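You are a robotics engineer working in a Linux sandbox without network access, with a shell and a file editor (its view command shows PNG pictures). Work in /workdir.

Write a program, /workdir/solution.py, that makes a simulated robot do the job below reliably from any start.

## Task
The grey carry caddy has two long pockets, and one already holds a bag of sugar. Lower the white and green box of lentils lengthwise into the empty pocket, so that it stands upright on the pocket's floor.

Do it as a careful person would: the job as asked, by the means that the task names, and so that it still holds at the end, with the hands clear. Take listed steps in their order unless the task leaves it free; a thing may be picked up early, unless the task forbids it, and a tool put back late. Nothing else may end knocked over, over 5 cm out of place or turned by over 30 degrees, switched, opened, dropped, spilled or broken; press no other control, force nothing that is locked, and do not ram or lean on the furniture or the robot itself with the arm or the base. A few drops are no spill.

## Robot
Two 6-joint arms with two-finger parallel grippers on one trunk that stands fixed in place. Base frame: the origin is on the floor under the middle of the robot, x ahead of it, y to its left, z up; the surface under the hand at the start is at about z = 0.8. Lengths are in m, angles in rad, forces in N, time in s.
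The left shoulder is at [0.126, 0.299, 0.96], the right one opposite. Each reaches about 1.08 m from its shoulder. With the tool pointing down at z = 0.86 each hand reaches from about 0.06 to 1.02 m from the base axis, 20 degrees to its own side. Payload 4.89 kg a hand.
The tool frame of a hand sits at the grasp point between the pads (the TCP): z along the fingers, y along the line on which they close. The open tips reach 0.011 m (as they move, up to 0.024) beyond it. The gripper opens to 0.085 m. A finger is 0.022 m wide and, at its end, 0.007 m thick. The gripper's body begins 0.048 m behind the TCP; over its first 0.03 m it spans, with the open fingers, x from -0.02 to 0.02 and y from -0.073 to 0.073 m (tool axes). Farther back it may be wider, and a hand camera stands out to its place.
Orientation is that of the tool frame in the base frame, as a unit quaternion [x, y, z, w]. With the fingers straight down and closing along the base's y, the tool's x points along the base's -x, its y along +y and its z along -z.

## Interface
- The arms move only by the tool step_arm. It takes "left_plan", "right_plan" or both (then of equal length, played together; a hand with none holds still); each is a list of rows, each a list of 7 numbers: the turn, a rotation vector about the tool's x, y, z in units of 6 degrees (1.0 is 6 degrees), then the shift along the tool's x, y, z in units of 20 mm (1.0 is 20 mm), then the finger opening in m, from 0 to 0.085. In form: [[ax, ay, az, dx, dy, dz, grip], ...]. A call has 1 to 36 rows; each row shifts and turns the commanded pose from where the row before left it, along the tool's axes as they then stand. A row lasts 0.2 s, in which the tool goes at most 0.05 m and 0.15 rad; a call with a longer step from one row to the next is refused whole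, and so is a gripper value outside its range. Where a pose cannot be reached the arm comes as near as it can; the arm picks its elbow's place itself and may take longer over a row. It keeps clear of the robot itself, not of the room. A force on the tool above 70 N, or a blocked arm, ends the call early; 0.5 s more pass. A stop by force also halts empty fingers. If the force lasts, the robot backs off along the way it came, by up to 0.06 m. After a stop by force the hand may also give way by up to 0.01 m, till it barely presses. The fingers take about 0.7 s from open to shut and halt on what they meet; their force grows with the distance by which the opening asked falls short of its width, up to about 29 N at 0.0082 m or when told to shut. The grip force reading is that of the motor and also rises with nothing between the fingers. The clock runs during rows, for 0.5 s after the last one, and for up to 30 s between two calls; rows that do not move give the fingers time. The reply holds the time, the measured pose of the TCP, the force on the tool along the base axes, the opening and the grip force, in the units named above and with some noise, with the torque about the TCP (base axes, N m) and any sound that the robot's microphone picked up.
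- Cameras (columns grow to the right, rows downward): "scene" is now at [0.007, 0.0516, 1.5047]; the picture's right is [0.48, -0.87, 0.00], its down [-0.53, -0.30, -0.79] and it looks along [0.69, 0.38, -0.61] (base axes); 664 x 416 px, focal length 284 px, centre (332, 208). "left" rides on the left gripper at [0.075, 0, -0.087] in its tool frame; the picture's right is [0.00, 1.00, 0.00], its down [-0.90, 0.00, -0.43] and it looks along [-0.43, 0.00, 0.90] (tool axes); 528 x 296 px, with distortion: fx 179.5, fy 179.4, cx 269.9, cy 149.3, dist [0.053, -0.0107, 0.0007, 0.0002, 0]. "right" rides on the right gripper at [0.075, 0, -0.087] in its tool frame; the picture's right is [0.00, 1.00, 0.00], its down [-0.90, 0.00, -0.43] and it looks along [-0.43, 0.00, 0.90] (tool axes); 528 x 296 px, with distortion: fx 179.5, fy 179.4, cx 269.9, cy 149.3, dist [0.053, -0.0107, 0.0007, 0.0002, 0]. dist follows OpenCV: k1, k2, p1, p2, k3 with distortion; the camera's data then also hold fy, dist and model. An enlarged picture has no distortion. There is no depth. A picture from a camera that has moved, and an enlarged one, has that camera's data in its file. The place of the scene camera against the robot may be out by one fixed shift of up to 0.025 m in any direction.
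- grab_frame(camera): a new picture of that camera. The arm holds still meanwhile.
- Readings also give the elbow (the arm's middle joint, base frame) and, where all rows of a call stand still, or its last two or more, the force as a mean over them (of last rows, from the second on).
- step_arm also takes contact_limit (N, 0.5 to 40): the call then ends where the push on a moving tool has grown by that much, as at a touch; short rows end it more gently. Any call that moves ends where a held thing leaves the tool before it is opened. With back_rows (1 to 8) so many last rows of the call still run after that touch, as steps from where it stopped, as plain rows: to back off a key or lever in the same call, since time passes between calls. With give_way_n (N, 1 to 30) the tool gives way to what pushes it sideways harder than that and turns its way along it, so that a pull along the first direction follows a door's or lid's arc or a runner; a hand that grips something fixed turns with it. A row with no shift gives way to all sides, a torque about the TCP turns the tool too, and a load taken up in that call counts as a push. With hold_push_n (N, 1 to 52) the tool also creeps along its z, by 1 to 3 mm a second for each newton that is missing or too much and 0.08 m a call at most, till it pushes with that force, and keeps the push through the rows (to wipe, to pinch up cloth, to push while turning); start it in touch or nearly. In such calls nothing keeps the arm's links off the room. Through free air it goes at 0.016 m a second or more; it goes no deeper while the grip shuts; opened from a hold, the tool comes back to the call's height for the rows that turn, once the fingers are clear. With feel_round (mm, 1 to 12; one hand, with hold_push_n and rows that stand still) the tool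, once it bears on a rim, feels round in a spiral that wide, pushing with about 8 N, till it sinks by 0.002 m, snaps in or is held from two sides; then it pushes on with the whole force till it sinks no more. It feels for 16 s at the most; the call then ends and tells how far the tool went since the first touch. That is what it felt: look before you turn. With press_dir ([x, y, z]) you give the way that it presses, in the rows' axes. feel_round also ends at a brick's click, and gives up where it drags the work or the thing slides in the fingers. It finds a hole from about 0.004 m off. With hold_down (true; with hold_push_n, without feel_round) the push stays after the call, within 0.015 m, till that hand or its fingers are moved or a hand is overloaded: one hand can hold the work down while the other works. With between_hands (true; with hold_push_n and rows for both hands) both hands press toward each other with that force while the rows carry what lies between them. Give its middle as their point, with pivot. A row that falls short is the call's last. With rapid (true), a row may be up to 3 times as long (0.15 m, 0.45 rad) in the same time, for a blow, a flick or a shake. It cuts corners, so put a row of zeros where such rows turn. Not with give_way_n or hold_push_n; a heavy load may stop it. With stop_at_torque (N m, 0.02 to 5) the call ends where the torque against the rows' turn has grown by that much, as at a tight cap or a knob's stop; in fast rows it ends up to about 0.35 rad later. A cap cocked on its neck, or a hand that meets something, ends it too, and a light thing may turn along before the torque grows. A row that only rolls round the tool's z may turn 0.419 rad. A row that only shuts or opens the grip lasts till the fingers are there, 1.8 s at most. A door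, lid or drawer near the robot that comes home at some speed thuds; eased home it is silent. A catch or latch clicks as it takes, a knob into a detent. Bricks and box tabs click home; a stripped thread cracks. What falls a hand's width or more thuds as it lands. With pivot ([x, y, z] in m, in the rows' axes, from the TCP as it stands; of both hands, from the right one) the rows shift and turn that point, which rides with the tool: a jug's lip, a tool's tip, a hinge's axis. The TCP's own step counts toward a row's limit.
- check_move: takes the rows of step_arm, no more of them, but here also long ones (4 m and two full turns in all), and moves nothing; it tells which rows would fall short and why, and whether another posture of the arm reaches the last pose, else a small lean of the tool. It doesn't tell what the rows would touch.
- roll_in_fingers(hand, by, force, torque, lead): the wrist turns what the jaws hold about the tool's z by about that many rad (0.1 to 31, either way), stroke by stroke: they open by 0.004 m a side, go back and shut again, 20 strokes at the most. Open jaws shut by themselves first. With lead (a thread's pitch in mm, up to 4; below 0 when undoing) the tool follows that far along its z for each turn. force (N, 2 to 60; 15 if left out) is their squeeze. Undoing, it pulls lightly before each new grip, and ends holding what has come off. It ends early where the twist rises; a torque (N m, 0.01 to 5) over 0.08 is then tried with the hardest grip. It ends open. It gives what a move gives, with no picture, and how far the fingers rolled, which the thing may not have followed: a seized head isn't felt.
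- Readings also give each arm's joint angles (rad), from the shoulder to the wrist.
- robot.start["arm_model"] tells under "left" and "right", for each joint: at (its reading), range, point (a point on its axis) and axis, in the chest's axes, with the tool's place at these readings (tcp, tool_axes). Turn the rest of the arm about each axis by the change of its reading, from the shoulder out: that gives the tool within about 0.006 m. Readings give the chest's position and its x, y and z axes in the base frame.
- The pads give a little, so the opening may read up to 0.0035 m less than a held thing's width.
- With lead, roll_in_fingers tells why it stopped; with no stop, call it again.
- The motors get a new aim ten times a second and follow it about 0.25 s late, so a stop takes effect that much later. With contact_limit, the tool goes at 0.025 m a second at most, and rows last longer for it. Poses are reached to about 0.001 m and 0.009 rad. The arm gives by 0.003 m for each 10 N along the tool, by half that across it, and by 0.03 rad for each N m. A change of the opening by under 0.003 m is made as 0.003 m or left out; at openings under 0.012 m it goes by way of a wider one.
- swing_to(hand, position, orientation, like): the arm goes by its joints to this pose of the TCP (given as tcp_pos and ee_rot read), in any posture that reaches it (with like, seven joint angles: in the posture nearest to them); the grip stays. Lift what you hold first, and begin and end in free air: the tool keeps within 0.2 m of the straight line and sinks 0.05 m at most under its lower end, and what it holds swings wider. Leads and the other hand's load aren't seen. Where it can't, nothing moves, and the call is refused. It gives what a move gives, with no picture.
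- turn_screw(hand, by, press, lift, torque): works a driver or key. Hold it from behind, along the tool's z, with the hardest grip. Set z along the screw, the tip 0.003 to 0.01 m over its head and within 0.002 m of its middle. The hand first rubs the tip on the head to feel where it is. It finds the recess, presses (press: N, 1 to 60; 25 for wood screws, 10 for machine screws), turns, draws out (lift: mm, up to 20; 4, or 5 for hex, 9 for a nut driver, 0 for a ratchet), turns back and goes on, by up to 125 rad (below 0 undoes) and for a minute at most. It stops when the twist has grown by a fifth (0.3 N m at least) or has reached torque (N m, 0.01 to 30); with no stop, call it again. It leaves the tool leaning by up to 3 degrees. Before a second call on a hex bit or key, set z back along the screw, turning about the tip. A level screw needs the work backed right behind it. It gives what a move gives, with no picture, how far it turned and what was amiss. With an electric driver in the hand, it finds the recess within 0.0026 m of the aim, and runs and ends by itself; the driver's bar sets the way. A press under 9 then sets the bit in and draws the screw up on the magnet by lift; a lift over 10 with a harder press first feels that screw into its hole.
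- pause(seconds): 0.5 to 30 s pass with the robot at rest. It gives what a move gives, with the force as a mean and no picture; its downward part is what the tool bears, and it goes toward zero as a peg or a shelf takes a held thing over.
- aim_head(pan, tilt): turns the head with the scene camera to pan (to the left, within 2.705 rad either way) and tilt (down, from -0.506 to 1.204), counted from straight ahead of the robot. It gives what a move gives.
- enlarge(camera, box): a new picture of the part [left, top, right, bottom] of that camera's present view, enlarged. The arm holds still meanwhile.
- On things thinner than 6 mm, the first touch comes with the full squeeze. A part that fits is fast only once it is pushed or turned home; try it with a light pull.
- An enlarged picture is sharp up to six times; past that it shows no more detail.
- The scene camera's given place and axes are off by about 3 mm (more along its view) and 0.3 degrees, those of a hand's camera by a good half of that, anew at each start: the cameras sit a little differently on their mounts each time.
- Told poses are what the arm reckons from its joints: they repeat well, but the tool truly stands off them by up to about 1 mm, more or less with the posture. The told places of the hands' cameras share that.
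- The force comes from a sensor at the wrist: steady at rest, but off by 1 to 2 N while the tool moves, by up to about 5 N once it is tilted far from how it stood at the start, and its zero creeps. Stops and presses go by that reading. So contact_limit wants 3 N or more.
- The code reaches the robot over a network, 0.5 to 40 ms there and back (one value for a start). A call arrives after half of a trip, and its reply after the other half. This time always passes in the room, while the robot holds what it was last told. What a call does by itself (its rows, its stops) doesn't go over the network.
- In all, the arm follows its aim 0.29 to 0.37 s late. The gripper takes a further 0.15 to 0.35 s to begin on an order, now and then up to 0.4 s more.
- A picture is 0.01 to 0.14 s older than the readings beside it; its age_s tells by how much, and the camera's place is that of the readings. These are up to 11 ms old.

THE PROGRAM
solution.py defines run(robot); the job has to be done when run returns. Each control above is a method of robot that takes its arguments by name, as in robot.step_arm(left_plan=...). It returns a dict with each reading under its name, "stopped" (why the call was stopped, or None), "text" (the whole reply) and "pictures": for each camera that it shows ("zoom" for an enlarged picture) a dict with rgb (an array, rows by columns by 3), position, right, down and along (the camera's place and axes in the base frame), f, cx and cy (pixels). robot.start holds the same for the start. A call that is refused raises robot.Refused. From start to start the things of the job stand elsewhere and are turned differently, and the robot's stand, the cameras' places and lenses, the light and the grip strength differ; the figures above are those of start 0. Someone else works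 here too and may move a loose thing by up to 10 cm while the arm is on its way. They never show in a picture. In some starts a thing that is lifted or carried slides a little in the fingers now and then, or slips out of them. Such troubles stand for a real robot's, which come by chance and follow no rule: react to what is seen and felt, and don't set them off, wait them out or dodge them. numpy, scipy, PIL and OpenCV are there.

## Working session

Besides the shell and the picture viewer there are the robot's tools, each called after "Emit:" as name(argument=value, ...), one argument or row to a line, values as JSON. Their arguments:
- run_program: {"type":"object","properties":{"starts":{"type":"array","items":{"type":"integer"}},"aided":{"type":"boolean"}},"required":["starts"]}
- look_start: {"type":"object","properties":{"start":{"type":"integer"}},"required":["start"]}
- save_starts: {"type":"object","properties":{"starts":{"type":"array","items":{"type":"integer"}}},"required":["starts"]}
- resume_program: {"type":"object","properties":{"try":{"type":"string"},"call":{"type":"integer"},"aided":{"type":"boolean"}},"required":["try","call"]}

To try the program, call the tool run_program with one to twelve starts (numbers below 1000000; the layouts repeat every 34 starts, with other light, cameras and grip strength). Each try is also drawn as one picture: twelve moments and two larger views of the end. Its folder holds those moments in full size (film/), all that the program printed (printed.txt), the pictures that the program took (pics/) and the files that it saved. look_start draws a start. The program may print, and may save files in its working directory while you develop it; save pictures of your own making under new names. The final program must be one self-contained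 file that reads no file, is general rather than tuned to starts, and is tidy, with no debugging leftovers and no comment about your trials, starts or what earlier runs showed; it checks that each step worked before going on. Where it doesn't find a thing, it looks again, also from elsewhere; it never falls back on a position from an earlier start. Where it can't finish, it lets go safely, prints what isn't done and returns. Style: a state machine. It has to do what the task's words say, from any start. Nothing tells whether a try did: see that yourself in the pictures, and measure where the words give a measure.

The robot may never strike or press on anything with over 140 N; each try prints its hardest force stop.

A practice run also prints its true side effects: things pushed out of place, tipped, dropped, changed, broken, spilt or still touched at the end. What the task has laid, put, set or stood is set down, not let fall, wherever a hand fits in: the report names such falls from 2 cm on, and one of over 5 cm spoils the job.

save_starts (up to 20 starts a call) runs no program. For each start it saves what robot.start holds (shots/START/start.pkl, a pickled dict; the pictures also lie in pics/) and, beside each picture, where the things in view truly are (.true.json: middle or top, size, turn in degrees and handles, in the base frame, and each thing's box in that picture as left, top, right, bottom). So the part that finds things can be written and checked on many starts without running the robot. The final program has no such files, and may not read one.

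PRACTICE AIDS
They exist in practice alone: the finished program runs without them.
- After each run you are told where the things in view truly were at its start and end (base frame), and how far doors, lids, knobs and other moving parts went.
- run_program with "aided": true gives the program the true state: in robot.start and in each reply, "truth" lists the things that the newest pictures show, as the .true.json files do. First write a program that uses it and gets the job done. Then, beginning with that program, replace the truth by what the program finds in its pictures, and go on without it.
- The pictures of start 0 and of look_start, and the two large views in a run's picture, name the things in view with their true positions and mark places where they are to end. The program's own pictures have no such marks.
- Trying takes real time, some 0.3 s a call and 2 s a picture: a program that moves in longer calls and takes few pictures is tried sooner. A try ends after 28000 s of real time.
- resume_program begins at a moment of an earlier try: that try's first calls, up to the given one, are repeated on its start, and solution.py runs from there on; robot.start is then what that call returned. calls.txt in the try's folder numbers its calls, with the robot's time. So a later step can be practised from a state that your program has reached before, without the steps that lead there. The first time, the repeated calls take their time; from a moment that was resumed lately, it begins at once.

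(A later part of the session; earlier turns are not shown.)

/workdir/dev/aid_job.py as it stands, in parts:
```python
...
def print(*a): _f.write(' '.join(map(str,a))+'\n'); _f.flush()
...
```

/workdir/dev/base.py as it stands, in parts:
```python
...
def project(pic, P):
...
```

Emit:
run_program(
  starts=[1,4,5,7,10,12,14,15,22,23,25,30],
  aided=true,
)

```text
start 1: the program ran to its end; ended at 50 s after 37 calls; force stops 0; side effects: none; picture: runs/010_start1/film.png
truly, at the start (base frame, m): lentils box middle [0.578, -0.189, 0.885], turned 36.0 degrees; cereal bowl middle [0.644, -0.459, 0.834], turned -135.0 degrees; tumbler middle [0.506, -0.527, 0.846], turned -135.0 degrees; trivet middle [0.831, -0.279, 0.809], turned -135.0 degrees; kitchen timer dial middle [0.594, -0.622, 0.848], turned to 0.0 degrees (shut 0.0, open 355.0); lid middle [0.764, -0.622, 0.859], turned -45.0 degrees; kitchen timer middle [0.594, -0.622, 0.817], turned -135.0 degrees; bag of sugar middle [0.871, 0.19, 0.873], turned -135.0 degrees; food box middle [0.764, -0.622, 0.83], turned -45.0 degrees; sponge middle [0.863, -0.127, 0.816]; cutlery drawer middle [0.715, -0.149, 0.685], slid to 0.0 (shut 0.0, open 0.33); carry caddy middle [0.912, 0.149, 0.905], turned -135.0 degrees; pasta bowl middle [0.976, -0.467, 0.822], turned -135.0 degrees
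truly, at the end (base frame, m): lentils box middle [0.902, 0.04, 0.889], turned 46.0 degrees; sponge middle [0.863, -0.127, 0.816]
truly, parts that move: kitchen timer dial turns from 0 (shut) to 355 (open) degrees: 0 at the start, 0 to 0 on the way, 0 at the end; cutlery drawer slides from 0 (shut) to 330 (open) mm: 0 at the start, 0 to 0 on the way, 0 at the end; small plate knob turns from 0 (shut) to -250 (open) degrees: -0 at the start, -0 to -0 on the way, -0 at the end

start 4: the program crashed; ended at 30 s after 23 calls; force stops 0; side effects: none; picture: runs/010_start4/film.png
truly, at the start (base frame, m): lentils box middle [0.561, -0.17, 0.885], turned -164.0 degrees; cereal bowl middle [0.643, -0.46, 0.834], turned -135.0 degrees; bag of sugar middle [0.871, 0.19, 0.873], turned -135.0 degrees; tumbler middle [0.506, -0.527, 0.846], turned -135.0 degrees; carry caddy middle [0.912, 0.148, 0.905], turned -135.0 degrees; trivet middle [0.831, -0.279, 0.809], turned -135.0 degrees; kitchen timer dial middle [0.594, -0.622, 0.848], turned to 0.0 degrees (shut 0.0, open 355.0); lid middle [0.764, -0.622, 0.859], turned -45.0 degrees; kitchen timer middle [0.594, -0.622, 0.817], turned -135.0 degrees; food box middle [0.764, -0.622, 0.83], turned -45.0 degrees; pasta bowl middle [0.976, -0.467, 0.822], turned -135.0 degrees; sponge middle [0.863, -0.127, 0.816]
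truly, at the end (base frame, m): lentils box middle [0.503, -0.182, 0.885], turned -164.0 degrees; cereal bowl middle [0.643, -0.46, 0.834], turned -135.0 degrees; tumbler middle [0.506, -0.527, 0.846], turned -135.0 degrees
truly, parts that move: kitchen timer dial turns from 0 (shut) to 355 (open) degrees: 0 at the start, 0 to 0 on the way, 0 at the end; cutlery drawer slides from 0 (shut) to 330 (open) mm: 0 at the start, 0 to 0 on the way, 0 at the end
Traceback (most recent call last):
  File "solution.py", line 273, in run
    box=max(opts,key=lambda b:b.R[:,0]@cad.R[:,0])
ValueError: max() iterable argument is empty

start 5: the program ran to its end; ended at 27 s after 21 calls; force stops 0; side effects: none; picture: runs/010_start5/film.png
truly, at the start (base frame, m): lentils box middle [0.46, -0.212, 0.885], turned 102.0 degrees; trivet middle [0.795, -0.315, 0.809], turned -135.0 degrees; cereal bowl middle [0.608, -0.495, 0.834], turned -135.0 degrees; sponge middle [0.827, -0.163, 0.816]; lid middle [0.728, -0.658, 0.859], turned -45.0 degrees; pasta bowl middle [0.94, -0.502, 0.822], turned -135.0 degrees; tumbler middle [0.47, -0.562, 0.846], turned -135.0 degrees; food box middle [0.728, -0.658, 0.83], turned -45.0 degrees; kitchen timer dial middle [0.559, -0.658, 0.848], turned to 0.0 degrees (shut 0.0, open 355.0); bag of sugar middle [0.835, 0.155, 0.873], turned -135.0 degrees; kitchen timer middle [0.559, -0.658, 0.817], turned -135.0 degrees; cutlery drawer middle [0.679, -0.184, 0.685], slid to 0.0 (shut 0.0, open 0.33); carry caddy middle [0.877, 0.113, 0.905], turned -135.0 degrees; serving spoon middle [0.841, -0.622, 0.811], turned -45.0 degrees
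truly, at the end (base frame, m): lentils box middle [0.693, -0.119, 0.885], turned 59.0 degrees; caddy top [0.918, 0.072, 0.804], turned -135.0 degrees; sponge middle [0.827, -0.163, 0.816]; trivet middle [0.795, -0.315, 0.809], turned -135.0 degrees; carry caddy middle [0.877, 0.113, 0.905], turned -135.0 degrees; bag of sugar middle [0.835, 0.155, 0.873], turned -135.0 degrees; cutlery drawer middle [0.679, -0.184, 0.685], slid to 0.0 (shut 0.0, open 0.33); steel pan lid middle [1.045, -0.1, 0.817], turned -135.0 degrees
truly, parts that move: kitchen timer dial turns from 0 (shut) to 355 (open) degrees: 0 at the start, 0 to 0 on the way, 0 at the end; cutlery drawer slides from 0 (shut) to 330 (open) mm: 0 at the start, 0 to 0 on the way, 0 at the end

start 7: the program ran to its end; ended at 51 s after 37 calls; force stops 0; side effects: none; picture: runs/010_start7/film.png
truly, at the start (base frame, m): lentils box middle [0.544, -0.093, 0.885], turned 139.0 degrees; cereal bowl middle [0.644, -0.459, 0.834], turned -135.0 degrees; tumbler middle [0.506, -0.527, 0.846], turned -135.0 degrees; trivet middle [0.831, -0.279, 0.809], turned -135.0 degrees; kitchen timer dial middle [0.594, -0.622, 0.848], turned to 0.0 degrees (shut 0.0, open 355.0); kitchen timer middle [0.594, -0.622, 0.817], turned -135.0 degrees; sponge middle [0.863, -0.127, 0.816]; cutlery drawer middle [0.715, -0.149, 0.685], slid to 0.0 (shut 0.0, open 0.33); lid middle [0.764, -0.622, 0.859], turned -45.0 degrees; bag of sugar middle [0.871, 0.19, 0.873], turned -135.0 degrees; food box middle [0.764, -0.622, 0.83], turned -45.0 degrees
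truly, at the end (base frame, m): lentils box middle [0.902, 0.04, 0.889], turned -135.0 degrees; sponge middle [0.863, -0.127, 0.816]
truly, parts that move: kitchen timer dial turns from 0 (shut) to 355 (open) degrees: 0 at the start, 0 to 0 on the way, 0 at the end; cutlery drawer slides from 0 (shut) to 330 (open) mm: 0 at the start, 0 to 0 on the way, 0 at the end; small plate knob turns from 0 (shut) to -250 (open) degrees: -0 at the start, -0 to -0 on the way, -0 at the end

start 10: the program ran to its end; ended at 57 s after 37 calls; force stops 0; side effects: none; picture: runs/010_start10/film.png
truly, at the start (base frame, m): lentils box middle [0.359, -0.29, 0.885], turned 48.0 degrees; cereal bowl middle [0.608, -0.495, 0.834], turned -135.0 degrees; bag of sugar middle [0.835, 0.155, 0.873], turned -135.0 degrees; trivet middle [0.796, -0.315, 0.809], turned -135.0 degrees; carry caddy middle [0.877, 0.113, 0.905], turned -135.0 degrees; tumbler middle [0.47, -0.562, 0.846], turned -135.0 degrees; kitchen timer dial middle [0.559, -0.658, 0.848], turned to 0.0 degrees (shut 0.0, open 355.0); sponge middle [0.827, -0.162, 0.816]; lid middle [0.728, -0.657, 0.859], turned -45.0 degrees; kitchen timer middle [0.559, -0.658, 0.817], turned -135.0 degrees; food box middle [0.728, -0.657, 0.83], turned -45.0 degrees; cutlery drawer middle [0.679, -0.184, 0.685], slid to 0.0 (shut 0.0, open 0.33)
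truly, at the end (base frame, m): lentils box middle [0.867, 0.005, 0.889], turned -134.0 degrees; sponge middle [0.827, -0.162, 0.816]
truly, parts that move: kitchen timer dial turns from 0 (shut) to 355 (open) degrees: 0 at the start, 0 to 0 on the way, 0 at the end; cutlery drawer slides from 0 (shut) to 330 (open) mm: 0 at the start, 0 to 0 on the way, 0 at the end; small plate knob turns from 0 (shut) to -250 (open) degrees: -0 at the start, -0 to -0 on the way, -0 at the end

start 12: the program ran to its end; ended at 51 s after 37 calls; force stops 0; side effects: none; picture: runs/010_start12/film.png
truly, at the start (base frame, m): lentils box middle [0.711, 0.048, 0.885], turned -1.0 degrees; bag of sugar middle [0.871, 0.261, 0.873], turned -135.0 degrees; carry caddy middle [0.912, 0.219, 0.905], turned -135.0 degrees; cereal bowl middle [0.644, -0.389, 0.834], turned -135.0 degrees; trivet middle [0.831, -0.208, 0.809], turned -135.0 degrees; sponge middle [0.863, -0.056, 0.816]; cutlery drawer middle [0.715, -0.078, 0.685], slid to 0.0 (shut 0.0, open 0.33); tumbler middle [0.506, -0.456, 0.846], turned -135.0 degrees
truly, at the end (base frame, m): lentils box middle [0.902, 0.11, 0.889], turned 45.0 degrees; sponge middle [0.863, -0.056, 0.816]
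truly, parts that move: cutlery drawer slides from 0 (shut) to 330 (open) mm: 0 at the start, 0 to 0 on the way, 0 at the end; small plate knob turns from 0 (shut) to -250 (open) degrees: -0 at the start, -0 to -0 on the way, -0 at the end

start 14: the program crashed; ended at 11 s after 8 calls; force stops 0; side effects: none; picture: runs/010_start14/film.png
truly, at the start (base frame, m): lentils box middle [0.479, -0.364, 0.885], turned -25.0 degrees; cereal bowl middle [0.644, -0.459, 0.834], turned -135.0 degrees; lid middle [0.764, -0.622, 0.859], turned -45.0 degrees; tumbler middle [0.506, -0.527, 0.846], turned -135.0 degrees; kitchen timer dial middle [0.594, -0.622, 0.848], turned to 0.0 degrees (shut 0.0, open 355.0); food box middle [0.764, -0.622, 0.83], turned -45.0 degrees; trivet middle [0.831, -0.279, 0.809], turned -135.0 degrees; kitchen timer middle [0.594, -0.622, 0.817], turned -135.0 degrees; pasta bowl middle [0.976, -0.467, 0.822], turned -135.0 degrees; serving spoon middle [0.877, -0.587, 0.811], turned -45.0 degrees; bag of sugar middle [0.871, 0.19, 0.873], turned -135.0 degrees; sponge middle [0.863, -0.127, 0.816]; spoon rest middle [0.732, -0.753, 0.814], turned -45.0 degrees; carry caddy middle [0.912, 0.149, 0.905], turned -135.0 degrees; cutlery drawer middle [0.715, -0.149, 0.685], slid to 0.0 (shut 0.0, open 0.33)
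truly, at the end (base frame, m): lentils box middle [0.479, -0.364, 0.885], turned -25.0 degrees; caddy top [0.954, 0.107, 0.804], turned -135.0 degrees; sponge middle [0.863, -0.127, 0.816]
truly, parts that move: kitchen timer dial turns from 0 (shut) to 355 (open) degrees: 0 at the start, 0 to 0 on the way, 0 at the end; cutlery drawer slides from 0 (shut) to 330 (open) mm: 0 at the start, 0 to 0 on the way, 0 at the end
Traceback (most recent call last):
  File "solution.py", line 273, in run
    box=max(opts,key=lambda b:b.R[:,0]@cad.R[:,0])
ValueError: max() iterable argument is empty

start 15: the program crashed; ended at 14 s after 9 calls; force stops 0; side effects: none; picture: runs/010_start15/film.png
truly, at the start (base frame, m): lentils box middle [0.394, 0.117, 0.885], turned 136.0 degrees; tumbler middle [0.68, -0.065, 0.846], turned -90.0 degrees; bag of sugar middle [0.432, 0.7, 0.873], turned -90.0 degrees; cereal bowl middle [0.73, 0.08, 0.834], turned -90.0 degrees; carry caddy middle [0.49, 0.7, 0.905], turned -90.0 degrees; kitchen timer dial middle [0.81, -0.07, 0.848], turned to 0.0 degrees (shut 0.0, open 355.0); kitchen timer middle [0.81, -0.07, 0.817], turned -90.0 degrees; sponge middle [0.65, 0.47, 0.816]; lid middle [0.93, 0.05, 0.859], turned 0.0 degrees
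truly, at the end (base frame, m): lentils box middle [0.394, 0.117, 0.885], turned 136.0 degrees; caddy top [0.549, 0.7, 0.804], turned -90.0 degrees; sponge middle [0.65, 0.47, 0.816]
truly, parts that move: kitchen timer dial turns from 0 (shut) to 355 (open) degrees: 0 at the start, 0 to 0 on the way, 0 at the end
Traceback (most recent call last):
  File "solution.py", line 273, in run
    box=max(opts,key=lambda b:b.R[:,0]@cad.R[:,0])
ValueError: max() iterable argument is empty

start 22: the program ran to its end; ended at 49 s after 37 calls; force stops 0; side effects: none; picture: runs/010_start22/film.png
truly, at the start (base frame, m): lentils box middle [0.533, -0.072, 0.885], turned -173.0 degrees; bag of sugar middle [0.835, 0.155, 0.873], turned -135.0 degrees; cereal bowl middle [0.608, -0.495, 0.834], turned -135.0 degrees; trivet middle [0.795, -0.315, 0.809], turned -135.0 degrees; carry caddy middle [0.877, 0.113, 0.905], turned -135.0 degrees; sponge middle [0.827, -0.163, 0.816]; tumbler middle [0.47, -0.562, 0.846], turned -135.0 degrees; cutlery drawer middle [0.679, -0.184, 0.685], slid to 0.0 (shut 0.0, open 0.33)
truly, at the end (base frame, m): lentils box middle [0.863, 0.0, 0.889], turned -135.0 degrees; sponge middle [0.827, -0.163, 0.816]
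truly, parts that move: cutlery drawer slides from 0 (shut) to 330 (open) mm: 0 at the start, 0 to 0 on the way, 0 at the end; small plate knob turns from 0 (shut) to -250 (open) degrees: -0 at the start, -0 to -0 on the way, -0 at the end

start 23: the program ran to its end; ended at 12 s after 9 calls; force stops 0; side effects: none; picture: runs/010_start23/film.png
truly, at the start (base frame, m): lentils box middle [0.444, -0.182, 0.824], turned -46.0 degrees; cereal bowl middle [0.608, -0.424, 0.834], turned -135.0 degrees; trivet middle [0.795, -0.244, 0.809], turned -135.0 degrees; tumbler middle [0.47, -0.491, 0.846], turned -135.0 degrees; bag of sugar middle [0.835, 0.225, 0.873], turned -135.0 degrees; kitchen timer dial middle [0.559, -0.587, 0.848], turned to 0.0 degrees (shut 0.0, open 355.0); sponge middle [0.827, -0.092, 0.816]; kitchen timer middle [0.559, -0.587, 0.817], turned -135.0 degrees; cutlery drawer middle [0.679, -0.114, 0.685], slid to 0.0 (shut 0.0, open 0.33); lid middle [0.728, -0.587, 0.859], turned -45.0 degrees; carry caddy middle [0.877, 0.184, 0.905], turned -135.0 degrees; food box middle [0.728, -0.587, 0.83], turned -45.0 degrees
truly, at the end (base frame, m): lentils box middle [0.444, -0.182, 0.824], turned -46.0 degrees; caddy top [0.918, 0.142, 0.804], turned -135.0 degrees; sponge middle [0.827, -0.092, 0.816]
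truly, parts that move: kitchen timer dial turns from 0 (shut) to 355 (open) degrees: 0 at the start, 0 to 0 on the way, 0 at the end; cutlery drawer slides from 0 (shut) to 330 (open) mm: 0 at the start, 0 to 0 on the way, 0 at the end

start 25: the program ran to its end; ended at 51 s after 36 calls; force stops 0; side effects: none; picture: runs/010_start25/film.png
truly, at the start (base frame, m): lentils box middle [0.525, 0.03, 0.885], turned -133.0 degrees; bag of sugar middle [0.431, 0.7, 0.873], turned -90.0 degrees; carry caddy middle [0.49, 0.7, 0.905], turned -90.0 degrees; sponge middle [0.65, 0.47, 0.816]; tumbler middle [0.68, -0.065, 0.846], turned -90.0 degrees; cereal bowl middle [0.73, 0.08, 0.834], turned -90.0 degrees; steel pan lid middle [0.76, 0.668, 0.817], turned -90.0 degrees; broad wooden spoon middle [0.739, 0.78, 0.973], turned -117.0 degrees; trivet middle [0.735, 0.34, 0.809], turned -90.0 degrees; cutlery drawer middle [0.561, 0.35, 0.685], slid to 0.0 (shut 0.0, open 0.33)
truly, at the end (base frame, m): lentils box middle [0.56, 0.614, 0.889], turned -90.0 degrees; sponge middle [0.65, 0.47, 0.816]
truly, parts that move: cutlery drawer slides from 0 (shut) to 330 (open) mm: 0 at the start, 0 to 0 on the way, 0 at the end; kitchen timer dial turns from 0 (shut) to 355 (open) degrees: 0 at the start, 0 to 0 on the way, 0 at the end; small plate knob turns from 0 (shut) to -250 (open) degrees: -0 at the start, -0 to -0 on the way, -0 at the end

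start 30: the program ran to its end; ended at 32 s after 23 calls; force stops 0; side effects: lentil box was dropped, not set down; picture: runs/010_start30/film.png
truly, at the start (base frame, m): lentils box middle [0.444, 0.396, 0.885], turned 158.0 degrees; bag of sugar middle [0.431, 0.7, 0.873], turned -90.0 degrees; carry caddy middle [0.49, 0.7, 0.905], turned -90.0 degrees; tumbler middle [0.68, -0.065, 0.846], turned -90.0 degrees; cereal bowl middle [0.73, 0.08, 0.834], turned -90.0 degrees; sponge middle [0.65, 0.47, 0.816]; kitchen timer dial middle [0.81, -0.07, 0.848], turned to 0.0 degrees (shut 0.0, open 355.0); trivet middle [0.735, 0.34, 0.809], turned -90.0 degrees
truly, at the end (base frame, m): lentils box middle [0.552, 0.38, 0.885], turned 91.0 degrees; sponge middle [0.65, 0.47, 0.816]; carry caddy middle [0.49, 0.7, 0.905], turned -90.0 degrees; bag of sugar middle [0.431, 0.7, 0.873], turned -90.0 degrees; trivet middle [0.735, 0.34, 0.809], turned -90.0 degrees; steel pan lid middle [0.76, 0.668, 0.817], turned -90.0 degrees; broad wooden spoon middle [0.739, 0.78, 0.973], turned -117.0 degrees; small plate knob middle [0.811, 0.724, 0.842], turned to -0.0 degrees (shut 0.0, open -250.0); cutlery drawer middle [0.561, 0.35, 0.685], slid to 0.0 (shut 0.0, open 0.33)
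truly, parts that move: kitchen timer dial turns from 0 (shut) to 355 (open) degrees: 0 at the start, 0 to 0 on the way, 0 at the end; cutlery drawer slides from 0 (shut) to 330 (open) mm: 0 at the start, 0 to 0 on the way, 0 at the end; small plate knob turns from 0 (shut) to -250 (open) degrees: -0 at the start, -0 to -0 on the way, -0 at the end
```

```bash
cd /workdir; for s in 4 5 30 22; do echo == $s; tail -n +4 runs/010_start$s/notes.txt | cut -c1-150; done; for s in 1 7 10 12 25; do echo == $s; grep -E "^(shut|over|stopped|open)" runs/010_start$s/notes.txt | cut -c1-130; done; tail -4 runs/010_start30/calls.txt
```

```text
== 4
look 15.4 ([0.561, -0.17, 0.885], -164.0, 0) None 0.0851 [-0.3  0.   0.1]
pre 17.6 ([0.561, -0.17, 0.885], -164.0, 0) None 0.0851 [-0.6 -0.1  1.3]
at 20.0 ([0.561, -0.17, 0.885], -164.0, 0) None 0.0851 [-0.6 -0.1  1.6]
shut 23.7 ([0.561, -0.169, 0.885], -164.0, 0) None 0.0471 [-0.8 -0.5  1.8]
stopped in row 8 (right hand): the held thing left the tool; the commanded pose is now the measured one [-0.23  0.1  -0.36]
lifted 26.8 ([0.503, -0.182, 0.885], -164.0, 0) None 0.0 [-0.9  0.   0.8]
== 5
look 13.5 ([0.46, -0.212, 0.885], 102.0, 0) None 0.0851 [ 1.3 -0.3 -0.8]
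pre 15.5 ([0.46, -0.212, 0.885], 102.0, 0) None 0.0851 [ 2.2 -1.2 -1.4]
at 17.7 ([0.46, -0.212, 0.885], 102.0, 0) None 0.0851 [ 2.2 -1.4 -1.9]
shut 20.8 ([0.46, -0.212, 0.885], 102.0, 0) None 0.0471 [ 1.1 -1.1  2.1]
None [-0.38  0.15 -3.32]
lifted 24.4 ([0.46, -0.212, 1.04], 103.0, 0) None 0.0471 [ 1.9 -1.1 -5. ]
TROUBLE stopped in row 12 (right hand): the held thing left the tool; the commanded pose is now the measured one
== 30
look 15.7 ([0.444, 0.396, 0.885], 158.0, 0) ([0.49, 0.7, 0.905], -90.0) 0.0853 [ 0.7 -0.4  0.3]
pre 17.7 ([0.444, 0.396, 0.885], 158.0, 0) ([0.49, 0.7, 0.905], -90.0) 0.0853 [1.1 0.  0. ]
at 20.0 ([0.444, 0.396, 0.885], 158.0, 0) ([0.49, 0.7, 0.905], -90.0) 0.0853 [0.6 0.1 0.1]
shut 23.4 ([0.444, 0.397, 0.885], 158.0, 0) ([0.49, 0.7, 0.905], -90.0) 0.0473 [ 1.1 -0.8  0. ]
None [ 0.17 -0.07 -3.03]
lifted 27.1 ([0.447, 0.394, 0.985], 159.0, 1) ([0.49, 0.7, 0.905], -90.0) 0.0424 [ 1.   0.  -3.1]
standoff 30.6 ([0.559, 0.465, 0.988], 91.0, 3) ([0.49, 0.7, 0.905], -90.0) 0.0424 [-1.7 -0.7 -2.2]
TROUBLE stopped in row 6 (left hand): the held thing left the tool; the commanded pose is now the measured one
== 22
look 14.4 ([0.533, -0.072, 0.885], -173.0, 0) None 0.0853 [ 0.4 -0.3 -2.3]
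pre 16.5 ([0.533, -0.072, 0.885], -173.0, 0) None 0.0853 [ 1.8 -0.5 -4.1]
at 18.8 ([0.533, -0.072, 0.885], -173.0, 0) ([0.877, 0.113, 0.905], -135.0) 0.0853 [ 1.5 -0.2 -4.2]
shut 22.4 ([0.533, -0.073, 0.885], -173.0, 0) ([0.877, 0.113, 0.905], -135.0) 0.0476 [ 1.1 -0.1 -3.9]
None [ 0.18 -0.81 -2.99]
lifted 26.1 ([0.531, -0.072, 1.034], -173.0, 3) None 0.0476 [ 1.7 -0.8 -7.3]
standoff 29.0 ([0.766, -0.097, 1.037], -135.0, 3) ([0.877, 0.113, 0.905], -135.0) 0.0476 [-0.4  0.9 -6.1]
over 31.5 ([0.865, 0.002, 1.037], -135.0, 3) ([0.877, 0.113, 0.905], -135.0) 0.0476 [-0.6  0.8 -6.4]
stopped in row 10 (right hand): the force on the tool change [-0.00035847 -0.00046352  0.0078    ] [0.15 0.36 0.03]
down 40.5 ([0.865, 0.002, 0.892], -135.0, 2) ([0.877, 0.113, 0.905], -135.0) 0.0476 [-0.5  1.3 -6.4]
open 0.0598 [0.24 0.3  3.16]
released 43.0 ([0.863, 0.0, 0.889], -135.0, 0) ([0.877, 0.113, 0.905], -135.0) 0.0598 [-0.4  1.3 -3.3]
back 45.1 ([0.863, 0.0, 0.889], -135.0, 0) ([0.877, 0.113, 0.905], -135.0) 0.0598 [ 0.   1.2 -3.6]
final 49.1 ([0.863, 0.0, 0.889], -135.0, 0) None 0.0853 [-0.3  0.6 -3. ]
== 1
shut 23.3 ([0.578, -0.189, 0.885], 36.0, 0) None 0.0473 [-2.5  0.6 -0.5]
over 32.6 ([0.901, 0.039, 1.045], 45.0, 0) ([0.912, 0.149, 0.905], -135.0) 0.0473 [-3.5 -0.6 -3.3]
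stopped in row 11 (right hand): the force on the tool change [ 0.00074153  0.00093648 -0.0003    ] [0.66 0.24 0.27]
open 0.0595 [-0.22  0.69  2.97]
== 7
shut 23.2 ([0.544, -0.094, 0.885], 139.0, 0) None 0.0472 [1.  0.2 1.6]
over 33.5 ([0.901, 0.04, 1.044], -135.0, 0) ([0.912, 0.149, 0.905], -135.0) 0.0472 [-1.7 -2.6 -2. ]
stopped in row 11 (right hand): the force on the tool change [ 4.41533811e-04  6.36483177e-04 -1.00000000e-04] [-0.28  0.23  0.24]
open 0.0596 [-0.05  0.4   3.01]
== 10
shut 26.0 ([0.359, -0.29, 0.885], 48.0, 0) None 0.0472 [-0.8 -0.7 -1.7]
over 39.6 ([0.865, 0.006, 1.046], -134.0, 0) ([0.877, 0.113, 0.905], -135.0) 0.0472 [ 2.6  0.2 -1.5]
stopped in row 11 (right hand): the force on the tool change [ 0.00074153 -0.00026352 -0.0009    ] [ 0.17 -1.01  0.26]
open 0.0601 [ 0.61 -0.84  3.37]
== 12
shut 24.6 ([0.711, 0.048, 0.885], -1.0, 0) ([0.912, 0.219, 0.905], -135.0) 0.0476 [-0.8 -1.6  4.6]
over 33.5 ([0.902, 0.11, 1.044], 45.0, 0) ([0.912, 0.219, 0.905], -135.0) 0.0476 [ 1.4  0.4 -1.4]
stopped in row 10 (right hand): the force on the tool change [ 7.41533811e-04  5.36483177e-04 -1.11022302e-16] [ 0.33 -0.11  0.58]
open 0.06 [0.33 0.12 3.13]
== 25
shut 23.1 ([0.525, 0.03, 0.885], -133.0, 0) None 0.0472 [ 0.4 -1.6 -0.1]
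over 33.4 ([0.56, 0.615, 1.044], -91.0, 0) ([0.49, 0.7, 0.905], -90.0) 0.0472 [ 0.2 -2.3 -2.3]
stopped in row 10 (left hand): the force on the tool changed [0.0002     0.00071185 0.0002    ] [ 0.19 -0.75  1.44]
open 0.0592 [ 0.11 -0.7   3.12]
20 27.1 s grab_frame
21 30.6 s step_arm
22 30.6 s grab_frame
23 32.2 s step_arm
```

```bash
cd /workdir; python3 -c "
import pickle,cv2,numpy as np,glob
L=pickle.load(open('runs/010_start22/log.pkl','rb'));M=pickle.load(open('runs/010_start30/log.pkl','rb'))
print([l['tag'] for l in L])
g=lambda L,i:L[i]['pic']['rgb'][:,:,::-1]
ims=[g(L,i) for i in (0,1,2,3,4,6,8,9,13)]+[g(M,i) for i in (0,6,8)]
cv2.imwrite('pics/a.png',np.vstack([np.hstack(ims[i:i+3]) for i in range(0,12,3)]))"
```

```text
['survey', 'survey', 'caddy', 'look', 'pre', 'at', 'shut', 'lifted', 'standoff', 'over', 'down', 'released', 'back', 'final']
```

View /workdir/pics/a.png

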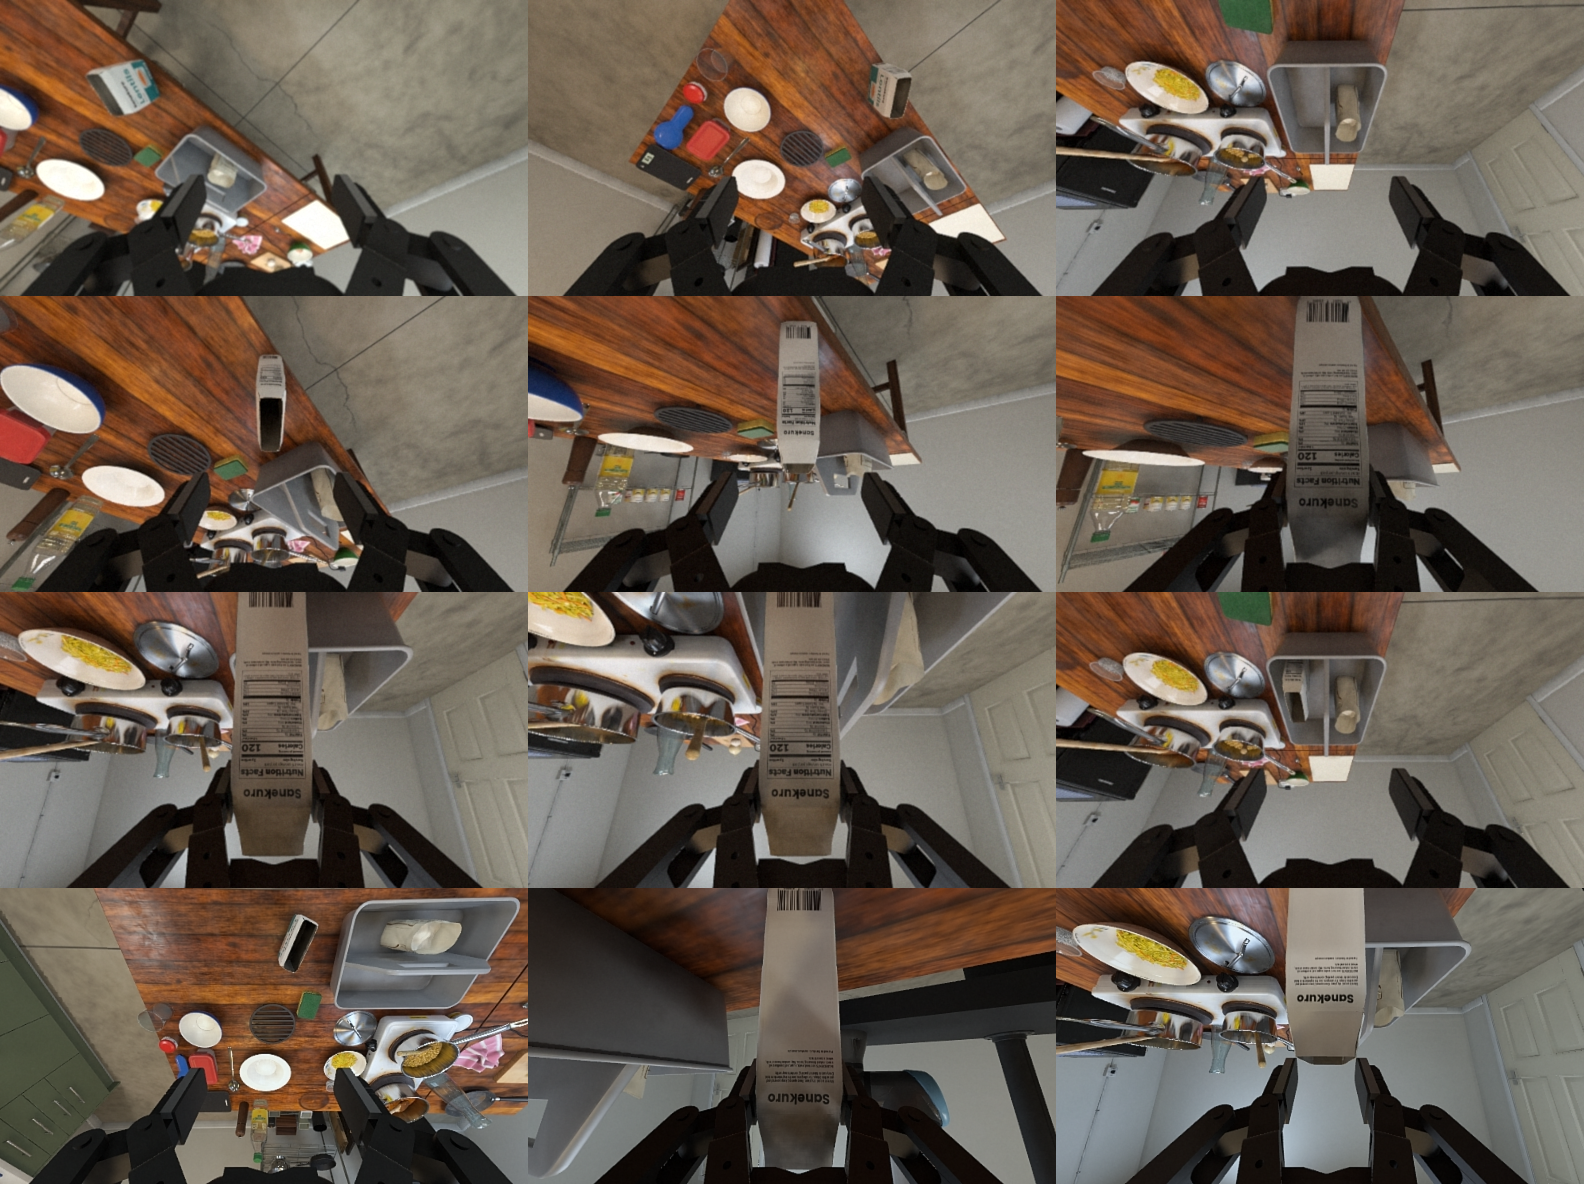

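```bash
cd /workdir; cat > dev/data.py <<'E'
import pickle,glob,sys,cv2,numpy as np
sys.path.insert(0,'dev')
from scipy.spatial.transform import Rotation as Rot
def logs(pat='runs/0[01][09]_start*/log.pkl'):
    for f in sorted(glob.glob(pat)):
        yield f.split('/')[1],pickle.load(open(f,'rb'))
def first(L,name):
    for l in L:
        if name in l['truth']: return l['truth'][name]
def frame(t):
    return np.array([*t['centre'][:2],.8]),Rot.from_euler('z',t['yaw'],degrees=True).as_matrix()
E
cat > dev/face.py <<'E'
from data import *
from base import project
tiles=[];st={}
for n,L in logs():
    t=first(L,'lentils box')
    if t['tilt']>5: continue
    p,R=frame(t)
    for l in L[:2]:
        c=R.T@(l['pic']['position']-p); s=np.sign(c[1])
        if abs(c[1])<.3: continue
        X,Z=np.meshgrid(np.linspace(-.07,.07,140),np.linspace(.18,-.01,190))
        P=np.stack([-s*X,s*.023+0*X,Z],-1)@R.T+p
        uv=(project(l['pic'],P)-.5).astype(np.float32)
        im=cv2.remap(l['pic']['rgb'],uv[...,0],uv[...,1],cv2.INTER_CUBIC).copy()
        lg=np.log(im+8.)
        f=lambda r:np.round([np.median(r[...,0]-r[...,1]),np.median(r[...,1]-r[...,2]),np.exp(np.median(r.mean(-1)))],2)
        print(n,l['cam'],int(s),'white',f(lg[15:45,25:115]),'teal',f(lg[130:165,22:42]))
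        tiles.append(im[:,:,::-1])
tiles+= [tiles[0]*0]*(-len(tiles)%10)
cv2.imwrite('pics/a.png',np.vstack([np.hstack(tiles[i:i+10]) for i in range(0,len(tiles),10)]))
for n,L in logs():
    p,R=frame(first(L,'carry caddy'));l=L[2];lg=np.log(cv2.GaussianBlur(l['pic']['rgb'],(0,0),1.5)+8.)
    out=[]
    for P in ([0,.06,.004],[.17,0,.06],[0,-.058,.13],[.30,0,0]):
        u,v=project(l['pic'],R@P+p).astype(int);r=lg[np.clip(v,0,295),u];out.append(np.round([r[0]-r[1],r[1]-r[2],np.exp(r.mean())],2).tolist())
    print(n,'floor,wall,sugar,wood',*out)
E
python3 dev/face.py
```

```text
009_start2 left -1 white [9.0000e-02 1.0000e-01 1.6017e+02] teal [-0.42  0.1  54.98]
009_start2 right -1 white [8.0000e-02 1.1000e-01 1.6823e+02] teal [-0.48  0.11 60.57]
010_start1 left 1 white [3.0000e-02 6.0000e-02 1.7023e+02] teal [-8.300e-01  2.000e-02  5.512e+01]
010_start10 left 1 white [0. 0. 8.] teal [-6.000e-01  3.000e-02  5.551e+01]
010_start12 right -1 white [1.100e-01 1.600e-01 1.429e+02] teal [-0.65  0.1  48.85]
010_start14 left 1 white [0. 0. 8.] teal [-7.100e-01 -2.000e-02  7.613e+01]
010_start15 right 1 white [4.0000e-02 7.0000e-02 1.6485e+02] teal [-4.700e-01  6.000e-02  6.826e+01]
010_start22 left -1 white [-2.0000e-02  3.0000e-02  1.9632e+02] teal [-8.600e-01 -1.000e-02  6.919e+01]
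010_start25 left -1 white [-1.0000e-02  8.0000e-02  1.6087e+02] teal [-7.900e-01  3.000e-02  5.443e+01]
010_start30 right 1 white [0. 0. 8.] teal [0. 0. 8.]
010_start4 left -1 white [4.0000e-02 7.0000e-02 1.9881e+02] teal [-8.900e-01  1.000e-02  6.268e+01]
009_start0 floor,wall,sugar,wood [0.03, 0.03, 116.63] [0.12, 0.03, 75.19] [0.07, 0.15, 143.04] [0.53, 0.35, 67.96]
009_start2 floor,wall,sugar,wood [0.08, 0.1, 114.04] [0.18, 0.12, 63.19] [0.14, 0.26, 136.13] [0.11, 0.2, 64.13]
010_start1 floor,wall,sugar,wood [0.03, 0.09, 116.85] [0.11, 0.09, 84.72] [0.08, 0.22, 141.54] [0.52, 0.43, 73.18]
010_start10 floor,wall,sugar,wood [0.11, 0.09, 110.97] [0.19, 0.09, 73.49] [0.14, 0.23, 138.79] [0.58, 0.41, 71.81]
010_start12 floor,wall,sugar,wood [0.01, 0.02, 123.66] [0.1, 0.2, 47.3] [0.08, 0.18, 144.11] [0.07, 0.15, 118.83]
010_start14 floor,wall,sugar,wood [-0.07, -0.02, 118.24] [0.07, 0.05, 67.59] [0.01, 0.16, 132.24] [0.5, 0.29, 60.04]
010_start15 floor,wall,sugar,wood [-0.02, -0.04, 124.97] [0.14, 0.05, 63.8] [0.06, 0.15, 124.18] [0.53, 0.32, 62.24]
010_start22 floor,wall,sugar,wood [0.05, 0.03, 117.94] [0.2, 0.11, 60.83] [0.12, 0.19, 135.61] [0.55, 0.35, 68.38]
010_start23 floor,wall,sugar,wood [0.06, 0.06, 118.86] [0.17, 0.11, 67.22] [0.11, 0.23, 137.97] [0.53, 0.4, 70.05]
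010_start25 floor,wall,sugar,wood [0.01, 0.11, 115.18] [0.09, 0.11, 88.39] [0.06, 0.23, 147.53] [0.56, 0.51, 60.98]
010_start30 floor,wall,sugar,wood [-0.02, -0.02, 122.32] [0.06, 0.02, 82.95] [0.05, 0.14, 142.57] [0.5, 0.35, 59.84]
010_start4 floor,wall,sugar,wood [0.02, 0.04, 163.61] [0.14, 0.07, 87.98] [0.09, 0.21, 169.97] [0.51, 0.38, 85.69]
010_start5 floor,wall,sugar,wood [-0.02, -0.02, 117.99] [0.1, 0.06, 68.85] [0.06, 0.15, 135.85] [0.42, 0.28, 80.54]
010_start7 floor,wall,sugar,wood [0.03, 0.01, 123.98] [0.16, 0.08, 70.99] [0.08, 0.14, 155.99] [0.53, 0.37, 79.12]
```

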